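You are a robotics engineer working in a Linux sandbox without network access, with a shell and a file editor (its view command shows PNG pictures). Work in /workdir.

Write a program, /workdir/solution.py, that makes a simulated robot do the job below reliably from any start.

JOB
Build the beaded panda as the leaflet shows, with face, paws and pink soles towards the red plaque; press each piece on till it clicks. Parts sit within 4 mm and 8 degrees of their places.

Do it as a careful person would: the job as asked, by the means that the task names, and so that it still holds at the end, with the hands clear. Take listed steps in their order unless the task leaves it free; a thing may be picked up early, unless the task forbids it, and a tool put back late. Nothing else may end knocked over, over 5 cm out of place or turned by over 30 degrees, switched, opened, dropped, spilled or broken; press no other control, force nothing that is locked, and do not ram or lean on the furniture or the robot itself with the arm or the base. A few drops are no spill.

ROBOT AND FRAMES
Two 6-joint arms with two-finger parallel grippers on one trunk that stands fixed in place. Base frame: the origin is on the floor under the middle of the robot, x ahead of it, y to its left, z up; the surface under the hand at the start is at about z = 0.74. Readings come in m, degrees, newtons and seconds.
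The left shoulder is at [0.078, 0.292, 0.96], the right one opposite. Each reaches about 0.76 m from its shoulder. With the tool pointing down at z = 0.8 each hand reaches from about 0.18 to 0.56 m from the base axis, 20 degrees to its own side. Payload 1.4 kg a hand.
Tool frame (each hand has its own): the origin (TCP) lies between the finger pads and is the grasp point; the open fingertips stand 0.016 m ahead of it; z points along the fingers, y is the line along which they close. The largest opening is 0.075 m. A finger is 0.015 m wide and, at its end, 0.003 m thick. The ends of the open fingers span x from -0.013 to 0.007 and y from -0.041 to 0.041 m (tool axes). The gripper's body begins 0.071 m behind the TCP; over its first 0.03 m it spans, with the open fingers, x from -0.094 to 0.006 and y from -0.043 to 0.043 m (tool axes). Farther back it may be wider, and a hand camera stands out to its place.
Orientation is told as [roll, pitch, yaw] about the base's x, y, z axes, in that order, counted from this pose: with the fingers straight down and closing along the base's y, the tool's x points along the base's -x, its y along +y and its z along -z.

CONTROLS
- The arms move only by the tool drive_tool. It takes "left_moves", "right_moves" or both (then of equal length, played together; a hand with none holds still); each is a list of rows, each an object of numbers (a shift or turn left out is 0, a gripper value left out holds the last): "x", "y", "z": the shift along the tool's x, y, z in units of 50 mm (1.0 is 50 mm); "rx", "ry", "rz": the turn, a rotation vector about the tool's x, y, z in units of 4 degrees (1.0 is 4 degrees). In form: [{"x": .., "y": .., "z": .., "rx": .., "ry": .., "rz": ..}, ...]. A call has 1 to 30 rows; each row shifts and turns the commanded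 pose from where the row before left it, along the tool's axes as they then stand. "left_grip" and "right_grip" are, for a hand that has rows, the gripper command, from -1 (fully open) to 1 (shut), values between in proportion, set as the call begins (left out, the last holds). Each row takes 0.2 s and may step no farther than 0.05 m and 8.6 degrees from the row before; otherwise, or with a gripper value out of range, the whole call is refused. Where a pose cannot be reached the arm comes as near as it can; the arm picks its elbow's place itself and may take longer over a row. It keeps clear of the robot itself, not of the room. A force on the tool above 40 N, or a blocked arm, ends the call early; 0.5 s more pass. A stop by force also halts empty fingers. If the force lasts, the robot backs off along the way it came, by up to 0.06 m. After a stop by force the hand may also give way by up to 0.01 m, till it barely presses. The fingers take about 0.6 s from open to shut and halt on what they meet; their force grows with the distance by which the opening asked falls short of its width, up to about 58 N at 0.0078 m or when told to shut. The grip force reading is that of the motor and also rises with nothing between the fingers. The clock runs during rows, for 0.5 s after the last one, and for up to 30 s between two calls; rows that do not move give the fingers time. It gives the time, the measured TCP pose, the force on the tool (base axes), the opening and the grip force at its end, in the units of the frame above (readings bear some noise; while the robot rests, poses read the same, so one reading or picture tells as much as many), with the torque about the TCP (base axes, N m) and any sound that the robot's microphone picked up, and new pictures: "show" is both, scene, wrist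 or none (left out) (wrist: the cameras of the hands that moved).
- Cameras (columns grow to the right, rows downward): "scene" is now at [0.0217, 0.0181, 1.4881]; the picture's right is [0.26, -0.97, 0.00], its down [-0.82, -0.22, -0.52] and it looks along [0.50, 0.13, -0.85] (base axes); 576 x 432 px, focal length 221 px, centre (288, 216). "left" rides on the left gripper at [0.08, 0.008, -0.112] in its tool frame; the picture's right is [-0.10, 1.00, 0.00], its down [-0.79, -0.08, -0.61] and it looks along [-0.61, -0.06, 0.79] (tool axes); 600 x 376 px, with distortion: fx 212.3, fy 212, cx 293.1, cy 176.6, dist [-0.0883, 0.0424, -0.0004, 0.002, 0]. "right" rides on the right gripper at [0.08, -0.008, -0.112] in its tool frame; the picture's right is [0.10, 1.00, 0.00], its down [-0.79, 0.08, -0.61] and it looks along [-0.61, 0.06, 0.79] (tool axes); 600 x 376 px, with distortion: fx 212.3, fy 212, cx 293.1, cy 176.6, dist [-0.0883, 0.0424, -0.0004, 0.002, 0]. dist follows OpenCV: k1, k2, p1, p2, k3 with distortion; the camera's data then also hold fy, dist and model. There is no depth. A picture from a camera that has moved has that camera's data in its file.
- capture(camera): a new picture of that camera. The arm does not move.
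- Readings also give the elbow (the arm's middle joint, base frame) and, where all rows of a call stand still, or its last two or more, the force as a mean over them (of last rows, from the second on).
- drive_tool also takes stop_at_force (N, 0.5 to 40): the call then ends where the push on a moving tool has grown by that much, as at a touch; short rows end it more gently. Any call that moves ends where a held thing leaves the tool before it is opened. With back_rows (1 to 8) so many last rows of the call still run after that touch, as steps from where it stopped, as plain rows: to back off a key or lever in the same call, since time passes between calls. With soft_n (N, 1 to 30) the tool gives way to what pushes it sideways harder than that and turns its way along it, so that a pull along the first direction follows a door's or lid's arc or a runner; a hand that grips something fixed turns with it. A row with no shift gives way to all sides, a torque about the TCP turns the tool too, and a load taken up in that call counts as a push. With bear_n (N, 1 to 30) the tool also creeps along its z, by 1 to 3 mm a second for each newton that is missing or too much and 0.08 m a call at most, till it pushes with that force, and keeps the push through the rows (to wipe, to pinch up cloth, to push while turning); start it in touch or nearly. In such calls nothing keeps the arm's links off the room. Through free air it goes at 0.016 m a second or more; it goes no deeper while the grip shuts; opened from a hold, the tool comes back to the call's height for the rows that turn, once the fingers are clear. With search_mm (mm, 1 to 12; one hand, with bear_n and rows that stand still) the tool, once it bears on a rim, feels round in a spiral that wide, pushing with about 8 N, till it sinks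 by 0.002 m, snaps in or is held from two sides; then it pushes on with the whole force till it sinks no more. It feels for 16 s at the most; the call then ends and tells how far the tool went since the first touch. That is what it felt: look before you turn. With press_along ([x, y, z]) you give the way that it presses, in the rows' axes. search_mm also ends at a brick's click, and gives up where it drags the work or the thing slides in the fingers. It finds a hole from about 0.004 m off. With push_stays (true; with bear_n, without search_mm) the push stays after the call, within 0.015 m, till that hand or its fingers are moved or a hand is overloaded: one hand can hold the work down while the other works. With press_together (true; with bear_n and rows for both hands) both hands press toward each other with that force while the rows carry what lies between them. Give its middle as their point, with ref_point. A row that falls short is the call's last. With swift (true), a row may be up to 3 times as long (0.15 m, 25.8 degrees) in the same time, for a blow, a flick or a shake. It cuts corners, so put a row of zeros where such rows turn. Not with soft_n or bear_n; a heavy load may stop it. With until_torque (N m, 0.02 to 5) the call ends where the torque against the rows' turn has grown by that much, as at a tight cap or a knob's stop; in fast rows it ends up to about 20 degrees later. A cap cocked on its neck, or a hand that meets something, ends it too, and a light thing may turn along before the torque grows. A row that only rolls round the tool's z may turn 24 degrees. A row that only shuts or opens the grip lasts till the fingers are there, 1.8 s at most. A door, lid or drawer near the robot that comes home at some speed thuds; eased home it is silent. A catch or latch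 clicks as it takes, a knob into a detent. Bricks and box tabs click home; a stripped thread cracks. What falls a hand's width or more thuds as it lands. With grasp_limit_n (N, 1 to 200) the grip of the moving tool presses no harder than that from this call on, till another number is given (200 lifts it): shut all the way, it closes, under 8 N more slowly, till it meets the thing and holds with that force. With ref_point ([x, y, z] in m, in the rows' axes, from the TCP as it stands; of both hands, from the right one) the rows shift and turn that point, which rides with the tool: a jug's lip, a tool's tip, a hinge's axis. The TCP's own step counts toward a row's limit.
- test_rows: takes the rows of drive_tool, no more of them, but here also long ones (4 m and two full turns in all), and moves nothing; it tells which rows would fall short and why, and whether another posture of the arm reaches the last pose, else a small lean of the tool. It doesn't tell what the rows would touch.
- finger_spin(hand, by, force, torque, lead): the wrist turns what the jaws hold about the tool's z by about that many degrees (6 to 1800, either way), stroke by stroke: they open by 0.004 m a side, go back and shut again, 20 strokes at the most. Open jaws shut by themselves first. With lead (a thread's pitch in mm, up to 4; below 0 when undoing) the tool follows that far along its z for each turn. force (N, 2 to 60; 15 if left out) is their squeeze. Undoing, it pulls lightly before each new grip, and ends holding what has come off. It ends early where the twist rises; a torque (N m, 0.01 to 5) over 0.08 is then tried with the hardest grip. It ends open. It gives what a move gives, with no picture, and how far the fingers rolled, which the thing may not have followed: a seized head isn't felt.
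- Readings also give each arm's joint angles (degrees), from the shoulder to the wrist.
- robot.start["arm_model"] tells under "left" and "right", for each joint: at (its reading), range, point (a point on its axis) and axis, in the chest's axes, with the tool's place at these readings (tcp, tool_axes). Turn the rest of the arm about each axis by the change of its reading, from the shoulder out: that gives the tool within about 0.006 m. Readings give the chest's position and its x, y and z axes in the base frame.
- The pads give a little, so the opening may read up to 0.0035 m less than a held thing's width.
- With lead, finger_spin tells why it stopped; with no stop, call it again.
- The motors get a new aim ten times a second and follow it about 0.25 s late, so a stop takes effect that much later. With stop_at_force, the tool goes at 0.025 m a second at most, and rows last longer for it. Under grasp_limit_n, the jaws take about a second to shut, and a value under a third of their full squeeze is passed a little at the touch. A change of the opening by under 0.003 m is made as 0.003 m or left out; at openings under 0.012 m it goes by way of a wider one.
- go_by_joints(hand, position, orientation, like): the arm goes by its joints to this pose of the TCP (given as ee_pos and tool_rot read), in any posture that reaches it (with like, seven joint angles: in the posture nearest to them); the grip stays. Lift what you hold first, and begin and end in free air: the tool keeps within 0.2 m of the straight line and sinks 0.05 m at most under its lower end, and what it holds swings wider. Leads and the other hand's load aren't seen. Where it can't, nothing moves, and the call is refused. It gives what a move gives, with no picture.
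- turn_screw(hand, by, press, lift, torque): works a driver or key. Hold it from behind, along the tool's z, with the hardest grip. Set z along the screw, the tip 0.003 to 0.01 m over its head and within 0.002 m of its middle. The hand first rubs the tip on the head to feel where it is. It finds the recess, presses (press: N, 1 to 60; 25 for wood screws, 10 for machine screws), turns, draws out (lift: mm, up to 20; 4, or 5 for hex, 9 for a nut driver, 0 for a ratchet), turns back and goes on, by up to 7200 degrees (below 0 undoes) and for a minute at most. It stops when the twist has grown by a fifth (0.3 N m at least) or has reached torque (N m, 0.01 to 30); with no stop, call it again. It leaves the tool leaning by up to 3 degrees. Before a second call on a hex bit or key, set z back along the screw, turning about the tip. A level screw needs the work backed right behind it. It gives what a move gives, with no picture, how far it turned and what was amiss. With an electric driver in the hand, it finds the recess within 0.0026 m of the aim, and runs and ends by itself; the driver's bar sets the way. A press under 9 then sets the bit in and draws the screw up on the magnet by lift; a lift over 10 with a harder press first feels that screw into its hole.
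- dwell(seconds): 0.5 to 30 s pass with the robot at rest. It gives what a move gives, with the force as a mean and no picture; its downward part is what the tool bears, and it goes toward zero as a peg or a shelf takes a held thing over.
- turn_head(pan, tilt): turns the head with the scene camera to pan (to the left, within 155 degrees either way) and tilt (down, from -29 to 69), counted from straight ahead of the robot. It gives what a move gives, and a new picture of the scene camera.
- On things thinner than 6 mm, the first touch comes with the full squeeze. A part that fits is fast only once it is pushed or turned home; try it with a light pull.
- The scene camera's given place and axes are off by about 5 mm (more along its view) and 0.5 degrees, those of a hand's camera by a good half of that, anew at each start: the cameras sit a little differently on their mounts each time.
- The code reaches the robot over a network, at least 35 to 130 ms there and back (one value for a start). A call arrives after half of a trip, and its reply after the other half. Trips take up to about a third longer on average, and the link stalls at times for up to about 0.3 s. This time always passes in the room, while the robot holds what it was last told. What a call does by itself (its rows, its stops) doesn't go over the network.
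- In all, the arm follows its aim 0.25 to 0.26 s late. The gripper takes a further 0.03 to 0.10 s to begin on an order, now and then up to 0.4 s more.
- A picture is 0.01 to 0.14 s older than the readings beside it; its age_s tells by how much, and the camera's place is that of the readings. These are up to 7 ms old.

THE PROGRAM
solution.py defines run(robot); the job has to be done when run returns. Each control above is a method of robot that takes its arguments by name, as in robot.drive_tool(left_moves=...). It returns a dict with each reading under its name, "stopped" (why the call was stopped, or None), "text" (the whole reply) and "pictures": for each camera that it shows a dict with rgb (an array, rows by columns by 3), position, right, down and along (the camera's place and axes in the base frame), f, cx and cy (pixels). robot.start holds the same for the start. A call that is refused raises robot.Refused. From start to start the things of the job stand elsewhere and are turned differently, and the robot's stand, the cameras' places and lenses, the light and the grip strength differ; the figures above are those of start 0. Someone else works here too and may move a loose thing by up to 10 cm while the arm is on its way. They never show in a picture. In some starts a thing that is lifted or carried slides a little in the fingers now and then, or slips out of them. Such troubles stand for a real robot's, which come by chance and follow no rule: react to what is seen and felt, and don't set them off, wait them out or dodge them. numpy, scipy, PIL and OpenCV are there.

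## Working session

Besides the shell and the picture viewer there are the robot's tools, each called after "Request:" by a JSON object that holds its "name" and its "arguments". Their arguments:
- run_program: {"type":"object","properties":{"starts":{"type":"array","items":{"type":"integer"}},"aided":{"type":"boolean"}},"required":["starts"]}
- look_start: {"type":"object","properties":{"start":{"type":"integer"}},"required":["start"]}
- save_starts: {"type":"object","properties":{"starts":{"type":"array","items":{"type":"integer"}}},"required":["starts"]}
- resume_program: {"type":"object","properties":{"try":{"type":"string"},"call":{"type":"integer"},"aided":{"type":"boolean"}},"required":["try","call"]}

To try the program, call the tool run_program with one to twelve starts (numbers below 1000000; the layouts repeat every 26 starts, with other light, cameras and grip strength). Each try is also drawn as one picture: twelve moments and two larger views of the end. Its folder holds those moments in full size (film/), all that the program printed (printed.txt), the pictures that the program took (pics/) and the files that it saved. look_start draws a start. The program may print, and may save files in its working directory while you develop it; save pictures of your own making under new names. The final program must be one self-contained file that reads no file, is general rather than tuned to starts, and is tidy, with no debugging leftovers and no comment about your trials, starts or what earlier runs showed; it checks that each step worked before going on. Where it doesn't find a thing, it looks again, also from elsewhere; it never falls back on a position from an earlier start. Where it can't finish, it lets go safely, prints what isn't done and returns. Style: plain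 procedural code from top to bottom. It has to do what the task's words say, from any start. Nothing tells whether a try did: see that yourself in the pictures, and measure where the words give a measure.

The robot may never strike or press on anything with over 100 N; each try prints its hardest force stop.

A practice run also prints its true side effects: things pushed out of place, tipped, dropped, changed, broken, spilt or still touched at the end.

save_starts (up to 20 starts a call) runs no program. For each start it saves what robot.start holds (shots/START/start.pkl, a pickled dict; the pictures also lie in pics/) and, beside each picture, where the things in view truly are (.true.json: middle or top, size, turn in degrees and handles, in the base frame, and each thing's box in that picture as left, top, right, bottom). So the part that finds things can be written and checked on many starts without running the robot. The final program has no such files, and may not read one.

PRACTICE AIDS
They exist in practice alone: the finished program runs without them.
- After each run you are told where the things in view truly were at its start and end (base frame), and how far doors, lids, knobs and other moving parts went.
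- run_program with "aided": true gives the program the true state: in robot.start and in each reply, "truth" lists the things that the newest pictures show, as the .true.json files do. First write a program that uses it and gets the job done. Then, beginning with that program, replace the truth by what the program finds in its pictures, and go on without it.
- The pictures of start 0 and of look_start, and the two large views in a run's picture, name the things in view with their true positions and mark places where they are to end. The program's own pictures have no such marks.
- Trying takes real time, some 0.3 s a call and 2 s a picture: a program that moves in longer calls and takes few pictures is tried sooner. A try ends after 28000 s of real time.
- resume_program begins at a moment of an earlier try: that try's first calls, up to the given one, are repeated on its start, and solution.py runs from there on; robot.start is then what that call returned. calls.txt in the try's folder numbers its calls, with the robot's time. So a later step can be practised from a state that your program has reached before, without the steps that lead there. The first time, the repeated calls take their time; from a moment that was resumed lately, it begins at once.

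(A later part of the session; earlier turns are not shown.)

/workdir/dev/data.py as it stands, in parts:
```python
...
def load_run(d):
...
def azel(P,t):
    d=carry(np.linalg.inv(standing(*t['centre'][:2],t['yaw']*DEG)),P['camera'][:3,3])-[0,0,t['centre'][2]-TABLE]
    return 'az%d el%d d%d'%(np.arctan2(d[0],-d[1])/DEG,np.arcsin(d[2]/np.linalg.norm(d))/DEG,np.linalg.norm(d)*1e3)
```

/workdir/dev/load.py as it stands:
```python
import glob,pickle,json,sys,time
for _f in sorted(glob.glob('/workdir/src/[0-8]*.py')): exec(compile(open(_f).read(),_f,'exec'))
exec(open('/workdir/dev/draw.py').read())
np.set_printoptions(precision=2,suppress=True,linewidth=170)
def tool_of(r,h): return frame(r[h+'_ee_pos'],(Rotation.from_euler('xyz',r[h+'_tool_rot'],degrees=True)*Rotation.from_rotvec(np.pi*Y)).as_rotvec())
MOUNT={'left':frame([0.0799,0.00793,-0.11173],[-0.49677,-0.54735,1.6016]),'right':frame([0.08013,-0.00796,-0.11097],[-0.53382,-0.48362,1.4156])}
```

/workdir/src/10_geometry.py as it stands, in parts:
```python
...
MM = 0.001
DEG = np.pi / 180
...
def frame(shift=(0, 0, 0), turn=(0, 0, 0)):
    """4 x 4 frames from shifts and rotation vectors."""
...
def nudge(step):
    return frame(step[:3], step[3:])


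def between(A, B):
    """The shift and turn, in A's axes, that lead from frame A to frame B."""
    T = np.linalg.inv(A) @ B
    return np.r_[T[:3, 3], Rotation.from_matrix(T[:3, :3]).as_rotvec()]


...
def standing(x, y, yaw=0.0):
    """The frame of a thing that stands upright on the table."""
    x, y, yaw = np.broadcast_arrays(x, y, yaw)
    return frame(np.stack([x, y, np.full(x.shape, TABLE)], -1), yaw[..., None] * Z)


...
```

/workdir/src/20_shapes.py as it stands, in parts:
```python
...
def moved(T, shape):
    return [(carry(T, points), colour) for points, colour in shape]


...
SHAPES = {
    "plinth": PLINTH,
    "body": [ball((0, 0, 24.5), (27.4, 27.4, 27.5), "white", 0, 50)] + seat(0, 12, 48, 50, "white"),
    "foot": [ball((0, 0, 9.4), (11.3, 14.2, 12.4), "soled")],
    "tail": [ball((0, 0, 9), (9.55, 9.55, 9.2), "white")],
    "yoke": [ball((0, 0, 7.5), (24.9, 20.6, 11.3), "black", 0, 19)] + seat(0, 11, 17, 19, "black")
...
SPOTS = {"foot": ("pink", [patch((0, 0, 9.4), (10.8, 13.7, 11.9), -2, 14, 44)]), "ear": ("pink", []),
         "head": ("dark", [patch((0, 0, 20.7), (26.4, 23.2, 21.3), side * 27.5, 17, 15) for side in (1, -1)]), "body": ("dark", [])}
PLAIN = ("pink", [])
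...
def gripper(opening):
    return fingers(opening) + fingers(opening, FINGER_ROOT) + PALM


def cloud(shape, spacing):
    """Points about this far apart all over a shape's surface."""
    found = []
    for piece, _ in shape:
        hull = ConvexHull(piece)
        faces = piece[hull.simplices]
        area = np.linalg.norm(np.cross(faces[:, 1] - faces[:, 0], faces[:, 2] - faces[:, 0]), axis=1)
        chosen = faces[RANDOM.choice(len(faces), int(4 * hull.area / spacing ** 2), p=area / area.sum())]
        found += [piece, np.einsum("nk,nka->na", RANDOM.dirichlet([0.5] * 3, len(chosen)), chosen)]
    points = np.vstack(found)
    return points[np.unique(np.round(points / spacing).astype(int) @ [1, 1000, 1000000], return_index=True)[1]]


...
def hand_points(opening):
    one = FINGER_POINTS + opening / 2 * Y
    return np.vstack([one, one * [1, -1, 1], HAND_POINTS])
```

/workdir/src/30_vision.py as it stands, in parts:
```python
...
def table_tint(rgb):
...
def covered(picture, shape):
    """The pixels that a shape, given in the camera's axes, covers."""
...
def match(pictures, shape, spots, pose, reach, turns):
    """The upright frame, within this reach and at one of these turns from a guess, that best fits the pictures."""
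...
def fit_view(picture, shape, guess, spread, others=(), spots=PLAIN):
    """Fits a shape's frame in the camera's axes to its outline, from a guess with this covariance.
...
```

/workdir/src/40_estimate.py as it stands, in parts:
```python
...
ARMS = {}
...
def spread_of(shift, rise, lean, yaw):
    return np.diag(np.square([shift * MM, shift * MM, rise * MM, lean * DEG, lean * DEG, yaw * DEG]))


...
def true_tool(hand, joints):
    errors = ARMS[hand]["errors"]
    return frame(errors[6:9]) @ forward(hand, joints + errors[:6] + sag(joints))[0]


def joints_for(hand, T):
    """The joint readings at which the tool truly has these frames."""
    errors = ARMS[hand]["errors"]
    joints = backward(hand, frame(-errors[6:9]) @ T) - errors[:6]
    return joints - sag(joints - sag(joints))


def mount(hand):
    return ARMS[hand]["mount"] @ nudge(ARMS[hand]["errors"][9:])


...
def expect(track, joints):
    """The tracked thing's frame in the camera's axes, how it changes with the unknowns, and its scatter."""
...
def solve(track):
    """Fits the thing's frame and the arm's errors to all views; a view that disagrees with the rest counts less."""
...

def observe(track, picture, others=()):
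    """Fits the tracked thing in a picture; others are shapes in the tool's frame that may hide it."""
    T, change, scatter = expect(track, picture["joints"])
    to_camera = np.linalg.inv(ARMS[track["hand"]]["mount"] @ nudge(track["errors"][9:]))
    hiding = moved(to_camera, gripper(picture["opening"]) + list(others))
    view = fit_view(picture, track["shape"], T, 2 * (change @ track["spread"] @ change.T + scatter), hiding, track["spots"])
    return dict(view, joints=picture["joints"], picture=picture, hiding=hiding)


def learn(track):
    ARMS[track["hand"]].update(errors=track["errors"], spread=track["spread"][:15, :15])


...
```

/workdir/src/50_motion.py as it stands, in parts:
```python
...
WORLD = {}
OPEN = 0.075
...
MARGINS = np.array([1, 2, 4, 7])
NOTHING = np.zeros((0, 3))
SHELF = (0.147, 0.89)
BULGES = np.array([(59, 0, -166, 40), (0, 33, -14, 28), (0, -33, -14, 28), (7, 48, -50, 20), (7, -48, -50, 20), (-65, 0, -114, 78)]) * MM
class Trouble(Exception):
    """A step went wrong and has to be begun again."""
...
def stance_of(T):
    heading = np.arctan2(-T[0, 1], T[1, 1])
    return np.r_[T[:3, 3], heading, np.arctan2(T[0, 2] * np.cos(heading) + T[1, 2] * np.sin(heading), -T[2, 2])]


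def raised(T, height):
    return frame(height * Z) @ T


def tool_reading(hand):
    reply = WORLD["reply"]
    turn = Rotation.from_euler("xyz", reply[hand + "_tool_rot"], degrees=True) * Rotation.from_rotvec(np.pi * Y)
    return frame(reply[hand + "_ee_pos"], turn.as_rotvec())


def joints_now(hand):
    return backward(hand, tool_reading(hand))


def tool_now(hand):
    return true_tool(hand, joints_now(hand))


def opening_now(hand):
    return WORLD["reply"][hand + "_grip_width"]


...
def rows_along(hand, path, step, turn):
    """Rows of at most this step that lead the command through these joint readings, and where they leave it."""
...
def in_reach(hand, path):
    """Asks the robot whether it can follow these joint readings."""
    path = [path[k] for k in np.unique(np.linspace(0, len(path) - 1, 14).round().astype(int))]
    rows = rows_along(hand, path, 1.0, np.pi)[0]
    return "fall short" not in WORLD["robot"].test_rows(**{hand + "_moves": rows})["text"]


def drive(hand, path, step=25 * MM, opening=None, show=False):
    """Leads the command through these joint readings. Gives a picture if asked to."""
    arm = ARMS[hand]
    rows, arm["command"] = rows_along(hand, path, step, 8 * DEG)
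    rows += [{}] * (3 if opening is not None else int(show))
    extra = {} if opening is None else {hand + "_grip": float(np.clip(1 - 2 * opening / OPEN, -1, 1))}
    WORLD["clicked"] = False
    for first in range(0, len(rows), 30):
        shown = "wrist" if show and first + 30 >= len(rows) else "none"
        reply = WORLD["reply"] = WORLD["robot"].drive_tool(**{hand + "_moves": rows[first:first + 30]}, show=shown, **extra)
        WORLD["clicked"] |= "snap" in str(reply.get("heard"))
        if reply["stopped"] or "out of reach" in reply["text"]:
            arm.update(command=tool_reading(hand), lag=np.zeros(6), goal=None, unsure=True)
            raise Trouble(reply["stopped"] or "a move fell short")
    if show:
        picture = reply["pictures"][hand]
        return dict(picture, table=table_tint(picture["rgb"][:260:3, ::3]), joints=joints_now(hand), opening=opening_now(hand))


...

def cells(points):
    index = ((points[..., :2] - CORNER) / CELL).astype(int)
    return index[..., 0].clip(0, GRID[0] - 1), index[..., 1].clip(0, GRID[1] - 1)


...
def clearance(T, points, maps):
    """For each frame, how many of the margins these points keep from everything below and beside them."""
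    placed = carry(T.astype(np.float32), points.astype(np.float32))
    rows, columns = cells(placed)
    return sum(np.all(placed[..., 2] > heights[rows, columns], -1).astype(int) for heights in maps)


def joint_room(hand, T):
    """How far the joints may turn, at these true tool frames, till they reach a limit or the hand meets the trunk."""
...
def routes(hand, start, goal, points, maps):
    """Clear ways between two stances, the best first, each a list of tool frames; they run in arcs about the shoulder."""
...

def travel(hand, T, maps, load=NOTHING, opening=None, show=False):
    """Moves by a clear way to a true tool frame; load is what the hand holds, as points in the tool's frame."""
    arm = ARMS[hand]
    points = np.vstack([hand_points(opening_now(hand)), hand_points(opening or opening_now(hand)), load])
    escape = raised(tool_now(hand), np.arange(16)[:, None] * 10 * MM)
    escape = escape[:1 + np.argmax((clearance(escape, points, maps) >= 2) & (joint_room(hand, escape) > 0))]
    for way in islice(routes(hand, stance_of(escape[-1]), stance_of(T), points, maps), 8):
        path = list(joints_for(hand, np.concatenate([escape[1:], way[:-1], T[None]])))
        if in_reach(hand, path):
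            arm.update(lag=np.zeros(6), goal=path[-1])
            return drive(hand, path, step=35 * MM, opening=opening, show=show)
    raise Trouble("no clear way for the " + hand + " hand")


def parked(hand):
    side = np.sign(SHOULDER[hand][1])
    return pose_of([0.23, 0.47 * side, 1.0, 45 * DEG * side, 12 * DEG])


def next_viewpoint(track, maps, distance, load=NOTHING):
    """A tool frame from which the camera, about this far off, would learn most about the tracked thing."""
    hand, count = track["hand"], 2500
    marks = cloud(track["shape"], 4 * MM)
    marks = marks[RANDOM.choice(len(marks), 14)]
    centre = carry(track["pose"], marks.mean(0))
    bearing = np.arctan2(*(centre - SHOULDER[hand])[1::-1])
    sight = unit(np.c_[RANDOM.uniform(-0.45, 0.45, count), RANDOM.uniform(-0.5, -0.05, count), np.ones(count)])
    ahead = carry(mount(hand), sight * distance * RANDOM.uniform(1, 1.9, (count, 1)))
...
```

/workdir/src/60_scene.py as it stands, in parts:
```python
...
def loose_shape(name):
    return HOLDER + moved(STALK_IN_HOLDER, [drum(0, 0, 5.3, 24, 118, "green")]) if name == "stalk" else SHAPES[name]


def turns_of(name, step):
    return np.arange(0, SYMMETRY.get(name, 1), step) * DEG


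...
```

View /tmp/m.png

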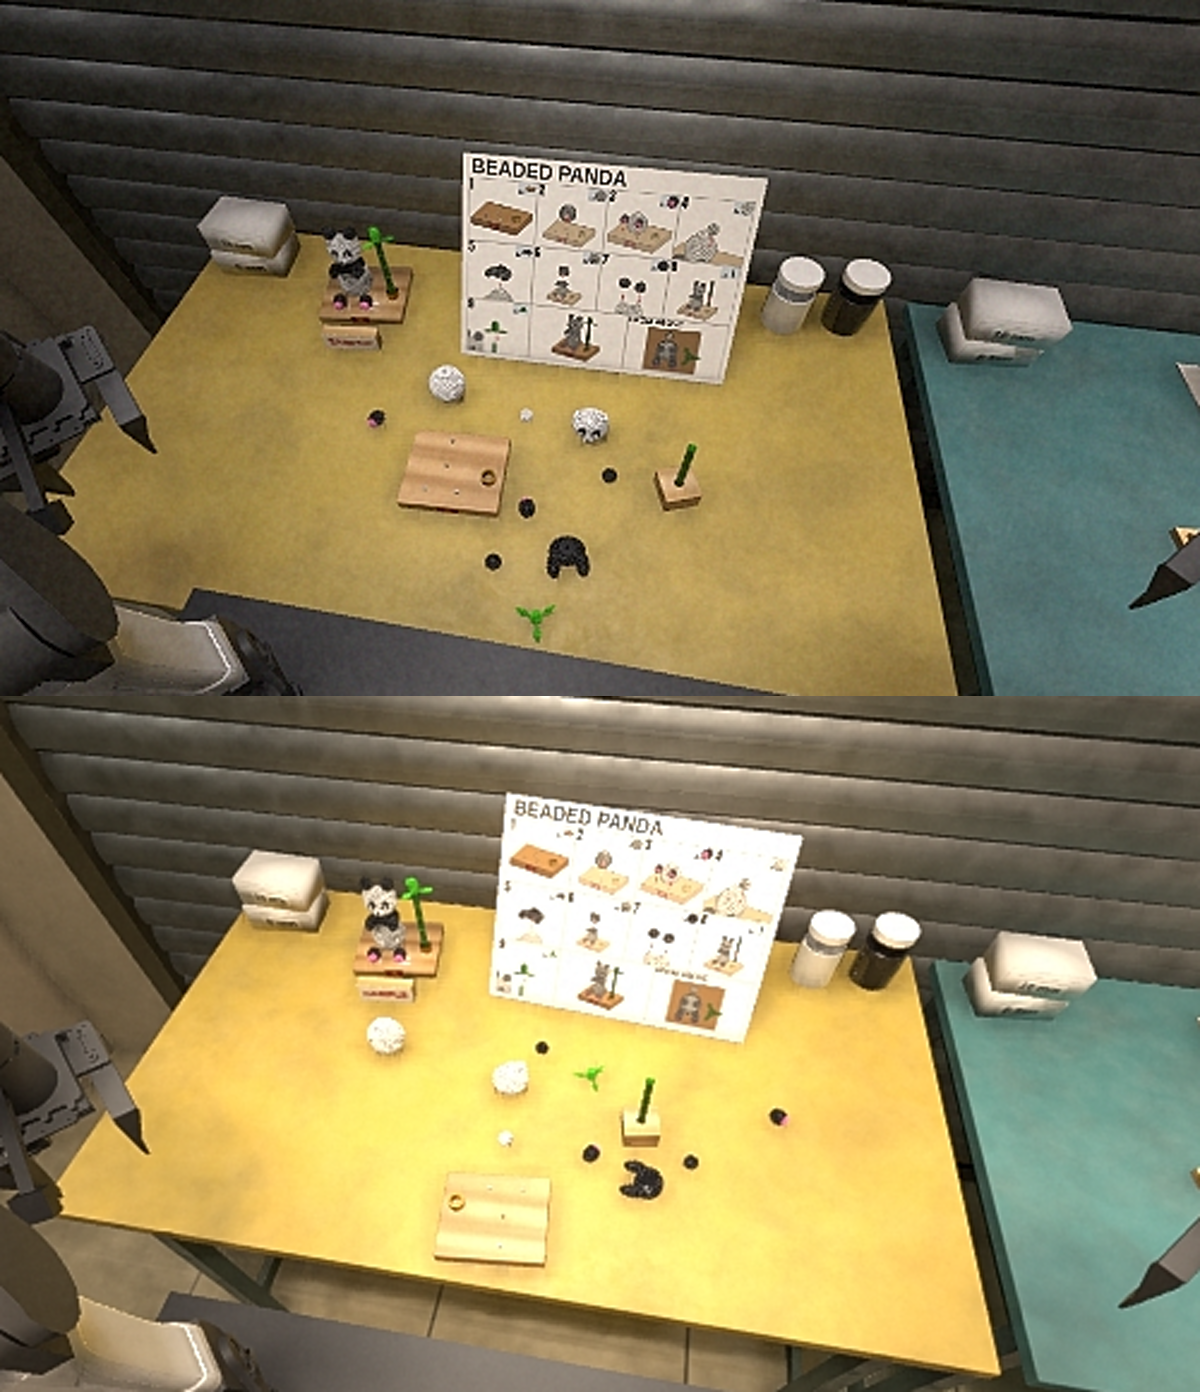

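```bash
cd /workdir; python3 - <<'E'
import re
p='src/50_motion.py'; s=open(p).read()
a=s.index('def drive('); b=s.index('def cells(')
s=s[:a]+'''def drive(hand, path, step=25 * MM, opening=None):
    """Leads the command through these joint readings."""
    arm = ARMS[hand]
    rows, arm["command"] = rows_along(hand, path, step, 8 * DEG)
    rows += [{}] * (4 if opening is not None else 0)
    extra = {} if opening is None else {hand + "_grip": float(np.clip(1 - 2 * opening / OPEN, -1, 1))}
    for first in range(0, len(rows), 30):
        reply = send(hand, rows[first:first + 30], **extra)
        if reply["stopped"] or "out of reach" in reply["text"]:
            arm.update(command=tool_reading(hand), lag=np.zeros(6), goal=None)
            raise Trouble(reply["stopped"] or "a move fell short")


def send(hand, rows, **extra):
    reply = WORLD["reply"] = WORLD["robot"].drive_tool(**{hand + "_moves": rows}, **extra)
    WORLD["clicked"] |= "snap" in str(reply.get("heard"))
    return reply


def ease(hand, T):
    """A short move to a true tool frame. What the soft joints lagged behind the last one is made up for."""
    arm = ARMS[hand]
    if arm["goal"] is not None:
        arm["lag"] = np.clip(arm["lag"] + 0.8 * (arm["goal"] - joints_now(hand)), -4 * DEG, 4 * DEG)
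    arm["goal"] = joints_for(hand, T)
    drive(hand, [arm["goal"] + arm["lag"]], step=6 * MM)


def load_of(hand):
    """The shape of what the hand holds, in the tool's frame."""
    held = ARMS[hand]["held"]
    return moved(mount(hand) @ held["frame"], SHAPES[held["name"]]) if held else []


def bulk_of(hand, opening):
    """Points all over the hand and its load, in the tool's frame."""
    return np.vstack([hand_points(opening), hand_points(opening_now(hand)), cloud(load_of(hand), 5 * MM)])


def snapshot(hand):
    """A picture of the hand's camera, taken once the arm has come to rest."""
    for _ in range(4):
        before = tool_reading(hand)
        picture = send(hand, [{}], show="wrist")["pictures"][hand]
        if np.linalg.norm(between(before, tool_reading(hand)) * np.repeat([1, 0.15], 3)) < 0.6 * MM:
            break
    hiding = moved(np.linalg.inv(mount(hand)), gripper(opening_now(hand)))
    return dict(picture, table=table_tint(picture["rgb"][:260:3, ::3]), joints=joints_now(hand), camera=tool_now(hand) @ mount(hand),
                opening=opening_now(hand), load=load_of(hand), hidden=covered(picture, hiding), maps={}, slack=1)


'''+s[b:]
a=s.index('def travel('); b=s.index('def parked(')
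s=s[:a]+'''def travel(hand, T, opening=None):
    """Rises till the hand is clear, and moves by a clear way to a true tool frame."""
    points, maps = bulk_of(hand, opening or opening_now(hand)), WORLD["airways"]
    escape = raised(tool_now(hand), np.arange(16)[:, None] * 10 * MM)
    escape = escape[:1 + np.argmax((clearance(escape, points, maps) >= 2) & (joint_room(hand, escape) > 0))]
    for way in islice(routes(hand, stance_of(escape[-1]), stance_of(T), points, maps), 8):
        path = list(joints_for(hand, np.concatenate([escape[1:], way[:-1], T[None]])))
        if in_reach(hand, path):
            ARMS[hand].update(lag=np.zeros(6), goal=path[-1])
            return drive(hand, path, 35 * MM, opening)
    raise Trouble("no clear way for the " + hand + " hand")


'''+s[b:]
a=s.index('def next_viewpoint(')
s=s[:a].rstrip()+'\n'
s=s.replace('NOTHING = np.zeros((0, 3))\n','')
open(p,'w').write(s)
p='src/20_shapes.py'; s=open(p).read()
s=s.replace('''    found = []
    for piece, _ in shape:
        hull''','''    found = [np.zeros((0, 3))]
    for piece, _ in shape:
        hull''')
open(p,'w').write(s)
p='src/40_estimate.py'; s=open(p).read()
a=s.index('def observe('); b=s.index('def learn(')
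s=s[:a]+'''def observe(track, picture, found=None):
    """Fits the tracked thing in a picture, from where the track expects it or from a frame where it was found."""
    T, change, scatter = expect(track, picture["joints"])
    spread = 2 * (change @ track["spread"] @ change.T + scatter)
    if found is not None:
        T, spread = np.linalg.inv(picture["camera"]) @ found, spread_of(2, 2, 0, 5) + np.diag(np.diag(spread) * [0, 0, 1, 1, 1, 0])
    hiding = moved(np.linalg.inv(mount(track["hand"])), gripper(picture["opening"]) + picture["load"])
    return dict(fit_view(picture, track["shape"], T, spread, hiding, track["spots"]), joints=picture["joints"])


def anchored(track, view):
    """The thing's frame for moves near the pose of this view, which cancels what the arm's model misses there."""
    T, _, scatter = expect(track, view["joints"])
    rows, misses = view["rows"], view["values"] - view["rows"] @ between(view["frame"], T)
    step = scatter @ rows.T @ np.linalg.solve(rows @ scatter @ rows.T + np.eye(6), misses)
    return true_tool(track["hand"], view["joints"]) @ mount(track["hand"]) @ T @ nudge(step)


'''+s[b:]
open(p,'w').write(s)
E
cat > /tmp/t1.py <<'E'
exec(open('/workdir/dev/data.py').read())
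# test match on hand pictures
NAME={'panda body':'body','panda shoulder yoke':'yoke','panda head':'head','panda ear':'ear','panda foot':'foot','panda tail':'tail','bamboo stalk':'stalk','bamboo sprig':'sprig','panda plinth':'plinth'}
OFF={'yoke':(0,8.5),'head':(0,2.3),'sprig':(-6.5,0)}
for d in ('018_start19','018_start22'):
    D=load_run(d)
    for k,(h,t,P) in enumerate(D['views']):
        if t is None: continue
        n=NAME[t['name']]
        if n=='plinth' and k%3: continue
        P.update(hidden=covered(P,P['hiding']),maps={},slack=1)
        true=standing(*t['centre'][:2],t['yaw']*DEG)@frame(np.r_[OFF.get(n,(0,0)),0]*MM)
        g=standing(*(true[:2,3]+[0.006,-0.005]))
        t0=time.time()
        s,T=match([P],loose_shape(n),SPOTS.get(n,PLAIN),g,25*MM,turns_of(n,15)); t1=time.time()
        e=between(true,T); sym=SYMMETRY.get(n,1)
        r=RIVALS.get(n); sr=match([P],loose_shape(r),SPOTS.get(r,PLAIN),g,25*MM,turns_of(r,15))[0] if r else 0
        print(d[-2:],h[0],'%-6s'%n,'%-18s'%azel(P,t),'s %.2f rival %.2f'%(s,sr),'err',e[:2]*1e3,'yaw %5.0f'%((e[5]/DEG+sym/2)%sym-sym/2),'%.1fs'%(t1-t0))
E
OMP_NUM_THREADS=1 python3 /tmp/t1.py
```

```text
19 l plinth az-88 el28 d246    s 0.72 rival 0.00 err [3.83 1.43] yaw    -3 0.2s
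19 l plinth az-21 el67 d328    s 0.76 rival 0.00 err [0.11 0.87] yaw    -3 0.2s
19 l plinth az-60 el57 d191    s 0.49 rival 0.00 err [-0.14  1.88] yaw    -3 0.2s
19 l body   az58 el64 d176     s 0.74 rival 0.59 err [10.98 -4.26] yaw     0 0.0s
19 l body   az15 el55 d175     s 0.86 rival 0.65 err [-2.86  1.36] yaw     0 0.0s
19 l body   az32 el66 d178     s 0.84 rival 0.61 err [-3.35  1.42] yaw     0 0.0s
19 l body   az-9 el68 d182     s 0.90 rival 0.63 err [-2.04  1.87] yaw     0 0.0s
19 l yoke   az161 el68 d164    s 0.76 rival 0.00 err [-0.11 -3.82] yaw     2 0.1s
19 l yoke   az-84 el51 d148    s 0.81 rival 0.00 err [2.41 0.26] yaw     2 0.1s
19 l yoke   az49 el34 d161     s 0.80 rival 0.00 err [-1.8  -0.16] yaw     2 0.1s
19 l yoke   az-63 el37 d133    s 0.67 rival 0.00 err [2.61 1.71] yaw     2 0.1s
19 l yoke   az24 el52 d151     s 0.87 rival 0.00 err [-2.49  0.32] yaw     2 0.1s
19 l yoke   az22 el51 d174     s 0.86 rival 0.00 err [-0.14 -0.59] yaw     2 0.1s
19 l yoke   az27 el40 d154     s 0.78 rival 0.00 err [ 0.13 -0.13] yaw     2 0.1s
19 l head   az-98 el48 d166    s 0.65 rival 0.53 err [ 1.89 -0.84] yaw     1 0.1s
19 l head   az-41 el45 d169    s 0.49 rival 0.34 err [6.54 4.15] yaw     1 0.1s
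19 l head   az56 el70 d174     s 0.82 rival 0.62 err [0.78 3.1 ] yaw     1 0.1s
19 l head   az-74 el68 d192    s 0.82 rival 0.69 err [4.46 2.58] yaw     1 0.1s
19 l head   az-77 el61 d181    s 0.83 rival 0.67 err [3.95 3.07] yaw     1 0.1s
19 l head   az-4 el58 d173     s 0.66 rival 0.52 err [1.8  4.16] yaw     1 0.1s
19 l head   az48 el60 d171     s 0.78 rival 0.58 err [3.11 1.05] yaw     1 0.1s
19 l ear    az-95 el33 d145    s 0.75 rival 0.63 err [2.17 0.28] yaw     0 0.0s
19 l ear    az111 el64 d178    s 0.79 rival 0.44 err [-0.03  0.06] yaw     0 0.0s
19 l ear    az-94 el42 d134    s 0.64 rival 0.71 err [ 0.84 -0.81] yaw     0 0.0s
19 l ear    az-111 el52 d143   s 0.85 rival 0.52 err [ 3.69 -2.  ] yaw     0 0.0s
19 l foot   az-71 el67 d165    s 0.82 rival 0.61 err [-1.71  1.13] yaw     4 0.0s
19 l foot   az48 el65 d149     s 0.71 rival 0.58 err [-3.35  0.78] yaw     4 0.0s
19 l foot   az26 el42 d133     s 0.77 rival 0.27 err [-2.03  3.  ] yaw     4 0.0s
19 l foot   az-23 el61 d148    s 0.81 rival 0.48 err [-0.14  2.33] yaw     4 0.0s
19 l foot   az-77 el51 d141    s 0.73 rival 0.44 err [-0.07  1.48] yaw     4 0.0s
19 l foot   az-36 el41 d138    s 0.70 rival 0.32 err [-1.26  2.39] yaw     4 0.0s
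19 l foot   az62 el54 d151     s 0.70 rival 0.56 err [-3.89  1.7 ] yaw     4 0.0s
19 l ear    az109 el38 d139    s 0.81 rival 0.63 err [-7.04 -3.27] yaw     0 0.0s
19 l ear    az111 el39 d142    s 0.73 rival 0.63 err [-6.18 -2.91] yaw     0 0.0s
19 l ear    az-108 el66 d165   s 0.85 rival 0.48 err [-0.84 -3.13] yaw     0 0.0s
19 l ear    az-120 el45 d156   s 0.88 rival 0.60 err [-0.41 -2.95] yaw     0 0.0s
19 l foot   az78 el58 d150     s 0.77 rival 0.47 err [-2.09 -0.37] yaw    12 0.0s
19 l foot   az88 el61 d133     s 0.78 rival 0.48 err [-2.89  1.2 ] yaw    -3 0.0s
19 l foot   az50 el68 d145     s 0.81 rival 0.57 err [-2.11  1.6 ] yaw    -3 0.0s
19 l foot   az51 el39 d145     s 0.56 rival 0.34 err [-0.92  1.22] yaw    12 0.0s
19 l foot   az40 el67 d148     s 0.83 rival 0.60 err [-2.11  1.6 ] yaw    -3 0.0s
19 l foot   az6 el58 d154      s 0.81 rival 0.42 err [-0.92  1.22] yaw    -3 0.0s
19 l foot   az56 el64 d156     s 0.82 rival 0.63 err [-2.96  1.66] yaw    12 0.0s
19 l tail   az58 el53 d136     s 0.85 rival 0.00 err [-1.2  2.9] yaw     0 0.0s
19 l tail   az-60 el55 d146    s 0.85 rival 0.00 err [2.56 3.46] yaw     0 0.0s
19 l tail   az-101 el54 d151   s 0.80 rival 0.00 err [ 5.62 -0.35] yaw     0 0.0s
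19 l tail   az-87 el68 d173    s 0.84 rival 0.00 err [4.18 0.51] yaw     0 0.0s
19 l sprig  az-79 el34 d162    s 0.87 rival 0.00 err [7.52 1.56] yaw     1 0.0s
19 l sprig  az-13 el53 d161    s 0.79 rival 0.00 err [2.87 3.58] yaw     1 0.0s
19 l sprig  az-21 el61 d159    s 0.84 rival 0.00 err [3.12 3.73] yaw     1 0.0s
19 l sprig  az-23 el61 d157    s 0.83 rival 0.00 err [3.12 3.73] yaw     1 0.0s
19 l sprig  az-43 el43 d151    s 0.85 rival 0.00 err [3.27 3.48] yaw     1 0.0s
19 l sprig  az-51 el40 d148    s 0.86 rival 0.00 err [4.18 3.68] yaw     1 0.0s
19 l sprig  az-59 el41 d154    s 0.88 rival 0.00 err [5.39 3.38] yaw     1 0.0s
19 r plinth az102 el33 d224    s 0.68 rival 0.00 err [-1.38  2.09] yaw    -3 0.1s
19 r plinth az47 el47 d289     s 0.78 rival 0.00 err [-1.64  1.09] yaw    -3 0.1s
19 r plinth az94 el31 d190     s 0.48 rival 0.00 err [0.25 4.74] yaw    -3 0.3s
19 r stalk  az-13 el66 d211    s 0.67 rival 0.00 err [ 0.99 -4.83] yaw    -6 0.0s
19 r stalk  az35 el61 d253     s 0.70 rival 0.00 err [ 1.58 -5.29] yaw    -6 0.0s
19 r stalk  az92 el62 d198     s 0.67 rival 0.00 err [ 2.52 -3.91] yaw    -6 0.0s
19 r stalk  az54 el66 d209     s 0.59 rival 0.00 err [ 1.37 -4.69] yaw    -6 0.0s
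22 l plinth az159 el50 d223    s 0.63 rival 0.00 err [ 0.83 -1.42] yaw    -6 0.2s
22 l plinth az115 el59 d216    s 0.50 rival 0.00 err [2.19 0.46] yaw    -6 0.2s
22 l plinth az-143 el62 d211   s 0.54 rival 0.00 err [1.95 1.81] yaw    -6 0.2s
22 l body   az-127 el41 d174   s 0.40 rival 0.40 err [0.19 4.  ] yaw     0 0.0s
22 l body   az-99 el64 d195    s 0.79 rival 0.58 err [-0.2   5.29] yaw     0 0.0s
22 l body   az5 el62 d199      s 0.85 rival 0.78 err [-1.3   5.62] yaw     0 0.0s
22 l body   az-10 el51 d193    s 0.85 rival 0.78 err [-0.18  4.36] yaw     0 0.0s
22 l head   az-140 el54 d176   s 0.88 rival 0.65 err [ 0.13 -2.05] yaw    -4 0.1s
22 l head   az-177 el34 d160   s 0.68 rival 0.56 err [-1.07 -2.4 ] yaw    26 0.1s
22 l head   az-172 el56 d174   s 0.92 rival 0.75 err [ 1.22 -4.44] yaw    -4 0.1s
22 l head   az76 el38 d163     s 0.53 rival 0.40 err [ 0.28 -3.07] yaw    -4 0.1s
22 l head   az168 el61 d130    s 0.88 rival 0.67 err [ 2.6  -4.72] yaw    -4 0.2s
22 l head   az132 el55 d175    s 0.91 rival 0.67 err [ 2.02 -4.83] yaw    -4 0.1s
22 l head   az151 el48 d170    s 0.91 rival 0.73 err [-0.4  -3.95] yaw    -4 0.1s
22 l foot   az-75 el57 d142    s 0.75 rival 0.65 err [ 2.44 -0.43] yaw     1 0.1s
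22 l foot   az121 el34 d160    s 0.80 rival 0.45 err [ 0.56 -2.87] yaw     1 0.1s
22 l foot   az121 el44 d150    s 0.75 rival 0.42 err [ 1.27 -3.32] yaw     1 0.1s
22 l foot   az-149 el43 d134   s 0.86 rival 0.57 err [ 2.02 -2.14] yaw     1 0.1s
22 l foot   az-92 el71 d142    s 0.71 rival 0.65 err [ 3.02 -1.78] yaw     1 0.1s
22 l foot   az-168 el43 d141   s 0.84 rival 0.59 err [ 2.12 -3.54] yaw     1 0.1s
22 l foot   az-97 el74 d153    s 0.73 rival 0.65 err [ 2.02 -2.14] yaw     1 0.1s
22 l ear    az-162 el34 d145   s 0.77 rival 0.54 err [ 7.06 -4.22] yaw     0 0.0s
22 l ear    az-137 el32 d143   s 0.86 rival 0.58 err [ 6.2  -5.76] yaw     0 0.0s
22 l ear    az174 el41 d142    s 0.74 rival 0.52 err [ 4.49 -4.31] yaw     0 0.0s
22 l ear    az135 el38 d170    s 0.76 rival 0.51 err [ 5.36 -4.18] yaw     0 0.0s
22 l tail   az-150 el67 d162   s 0.76 rival 0.00 err [-1.13  1.71] yaw     0 0.0s
22 l tail   az-56 el69 d145    s 0.72 rival 0.00 err [-3.11  3.31] yaw     0 0.0s
22 l tail   az-14 el55 d142    s 0.84 rival 0.00 err [-3.58  2.51] yaw     0 0.0s
22 l tail   az57 el44 d136     s 0.81 rival 0.00 err [-2.42  1.17] yaw     0 0.0s
22 l sprig  az126 el41 d135    s 0.72 rival 0.00 err [-1.11 -5.05] yaw     4 0.0s
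22 l sprig  az-162 el40 d155   s 0.74 rival 0.00 err [ 2.33 -6.48] yaw     4 0.0s
22 l sprig  az152 el39 d149    s 0.76 rival 0.00 err [ 2.33 -6.48] yaw     4 0.0s
22 l sprig  az127 el36 d161    s 0.72 rival 0.00 err [ 1.36 -5.17] yaw     4 0.0s
22 l sprig  az153 el41 d169    s 0.72 rival 0.00 err [ 1.   -5.32] yaw     4 0.0s
22 l sprig  az148 el34 d142    s 0.77 rival 0.00 err [ 2.33 -6.48] yaw     4 0.0s
22 l sprig  az-138 el60 d189   s 0.75 rival 0.00 err [ 2.16 -3.98] yaw     4 0.0s
22 r plinth az-139 el48 d213   s 0.57 rival 0.00 err [-0.69 -6.59] yaw     9 0.2s
22 r plinth az168 el55 d196    s 0.57 rival 0.00 err [ 0.6  -0.31] yaw    -6 0.2s
22 r plinth az-80 el70 d295    s 0.60 rival 0.00 err [-0.37  4.  ] yaw    -6 0.2s
22 r yoke   az-133 el66 d168   s 0.72 rival 0.00 err [-2.28  0.51] yaw     3 0.1s
22 r yoke   az69 el36 d150     s 0.80 rival 0.00 err [0.95 0.23] yaw     3 0.1s
22 r yoke   az52 el44 d156     s 0.88 rival 0.00 err [-1.28  1.39] yaw     3 0.1s
22 r yoke   az19 el66 d168     s 0.86 rival 0.00 err [-1.92  1.57] yaw     3 0.1s
22 r yoke   az90 el57 d171     s 0.83 rival 0.00 err [-0.84  1.71] yaw     3 0.1s
22 r yoke   az47 el54 d151     s 0.85 rival 0.00 err [-0.41  0.6 ] yaw     3 0.1s
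22 r yoke   az88 el42 d148     s 0.84 rival 0.00 err [-0.47  1.85] yaw     3 0.1s
22 r ear    az-137 el55 d139   s 0.75 rival 0.46 err [-2.37 -0.89] yaw     0 0.0s
22 r ear    az160 el55 d147    s 0.75 rival 0.47 err [-1.74 -1.82] yaw     0 0.0s
22 r ear    az137 el49 d145    s 0.84 rival 0.54 err [-0.05  0.24] yaw     0 0.0s
22 r ear    az-140 el57 d142   s 0.74 rival 0.44 err [-2.72 -2.24] yaw     0 0.0s
22 r foot   az-90 el42 d135    s 0.84 rival 0.48 err [ 1.94 -0.86] yaw    -7 0.1s
22 r foot   az14 el35 d131     s 0.75 rival 0.15 err [ 3.87 -3.32] yaw     8 0.1s
22 r foot   az12 el52 d136     s 0.73 rival 0.37 err [ 1.49 -0.95] yaw     8 0.1s
22 r foot   az51 el47 d143     s 0.73 rival 0.49 err [ 3.31 -0.58] yaw     8 0.1s
22 r foot   az23 el59 d157     s 0.69 rival 0.43 err [1.17 0.12] yaw     8 0.1s
22 r foot   az11 el44 d141     s 0.73 rival 0.32 err [ 2.5 -3.6] yaw     8 0.1s
22 r foot   az124 el66 d148    s 0.79 rival 0.58 err [5.76 8.47] yaw    -7 0.1s
22 r stalk  az116 el74 d204    s 0.59 rival 0.00 err [2.79 1.43] yaw     5 0.0s
22 r stalk  az57 el49 d208     s 0.76 rival 0.00 err [2.14 2.23] yaw     5 0.0s
22 r stalk  az38 el60 d234     s 0.70 rival 0.00 err [ 1.01 -0.59] yaw     5 0.0s
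22 r stalk  az73 el61 d232     s 0.71 rival 0.00 err [3.07 0.85] yaw     5 0.0s
```

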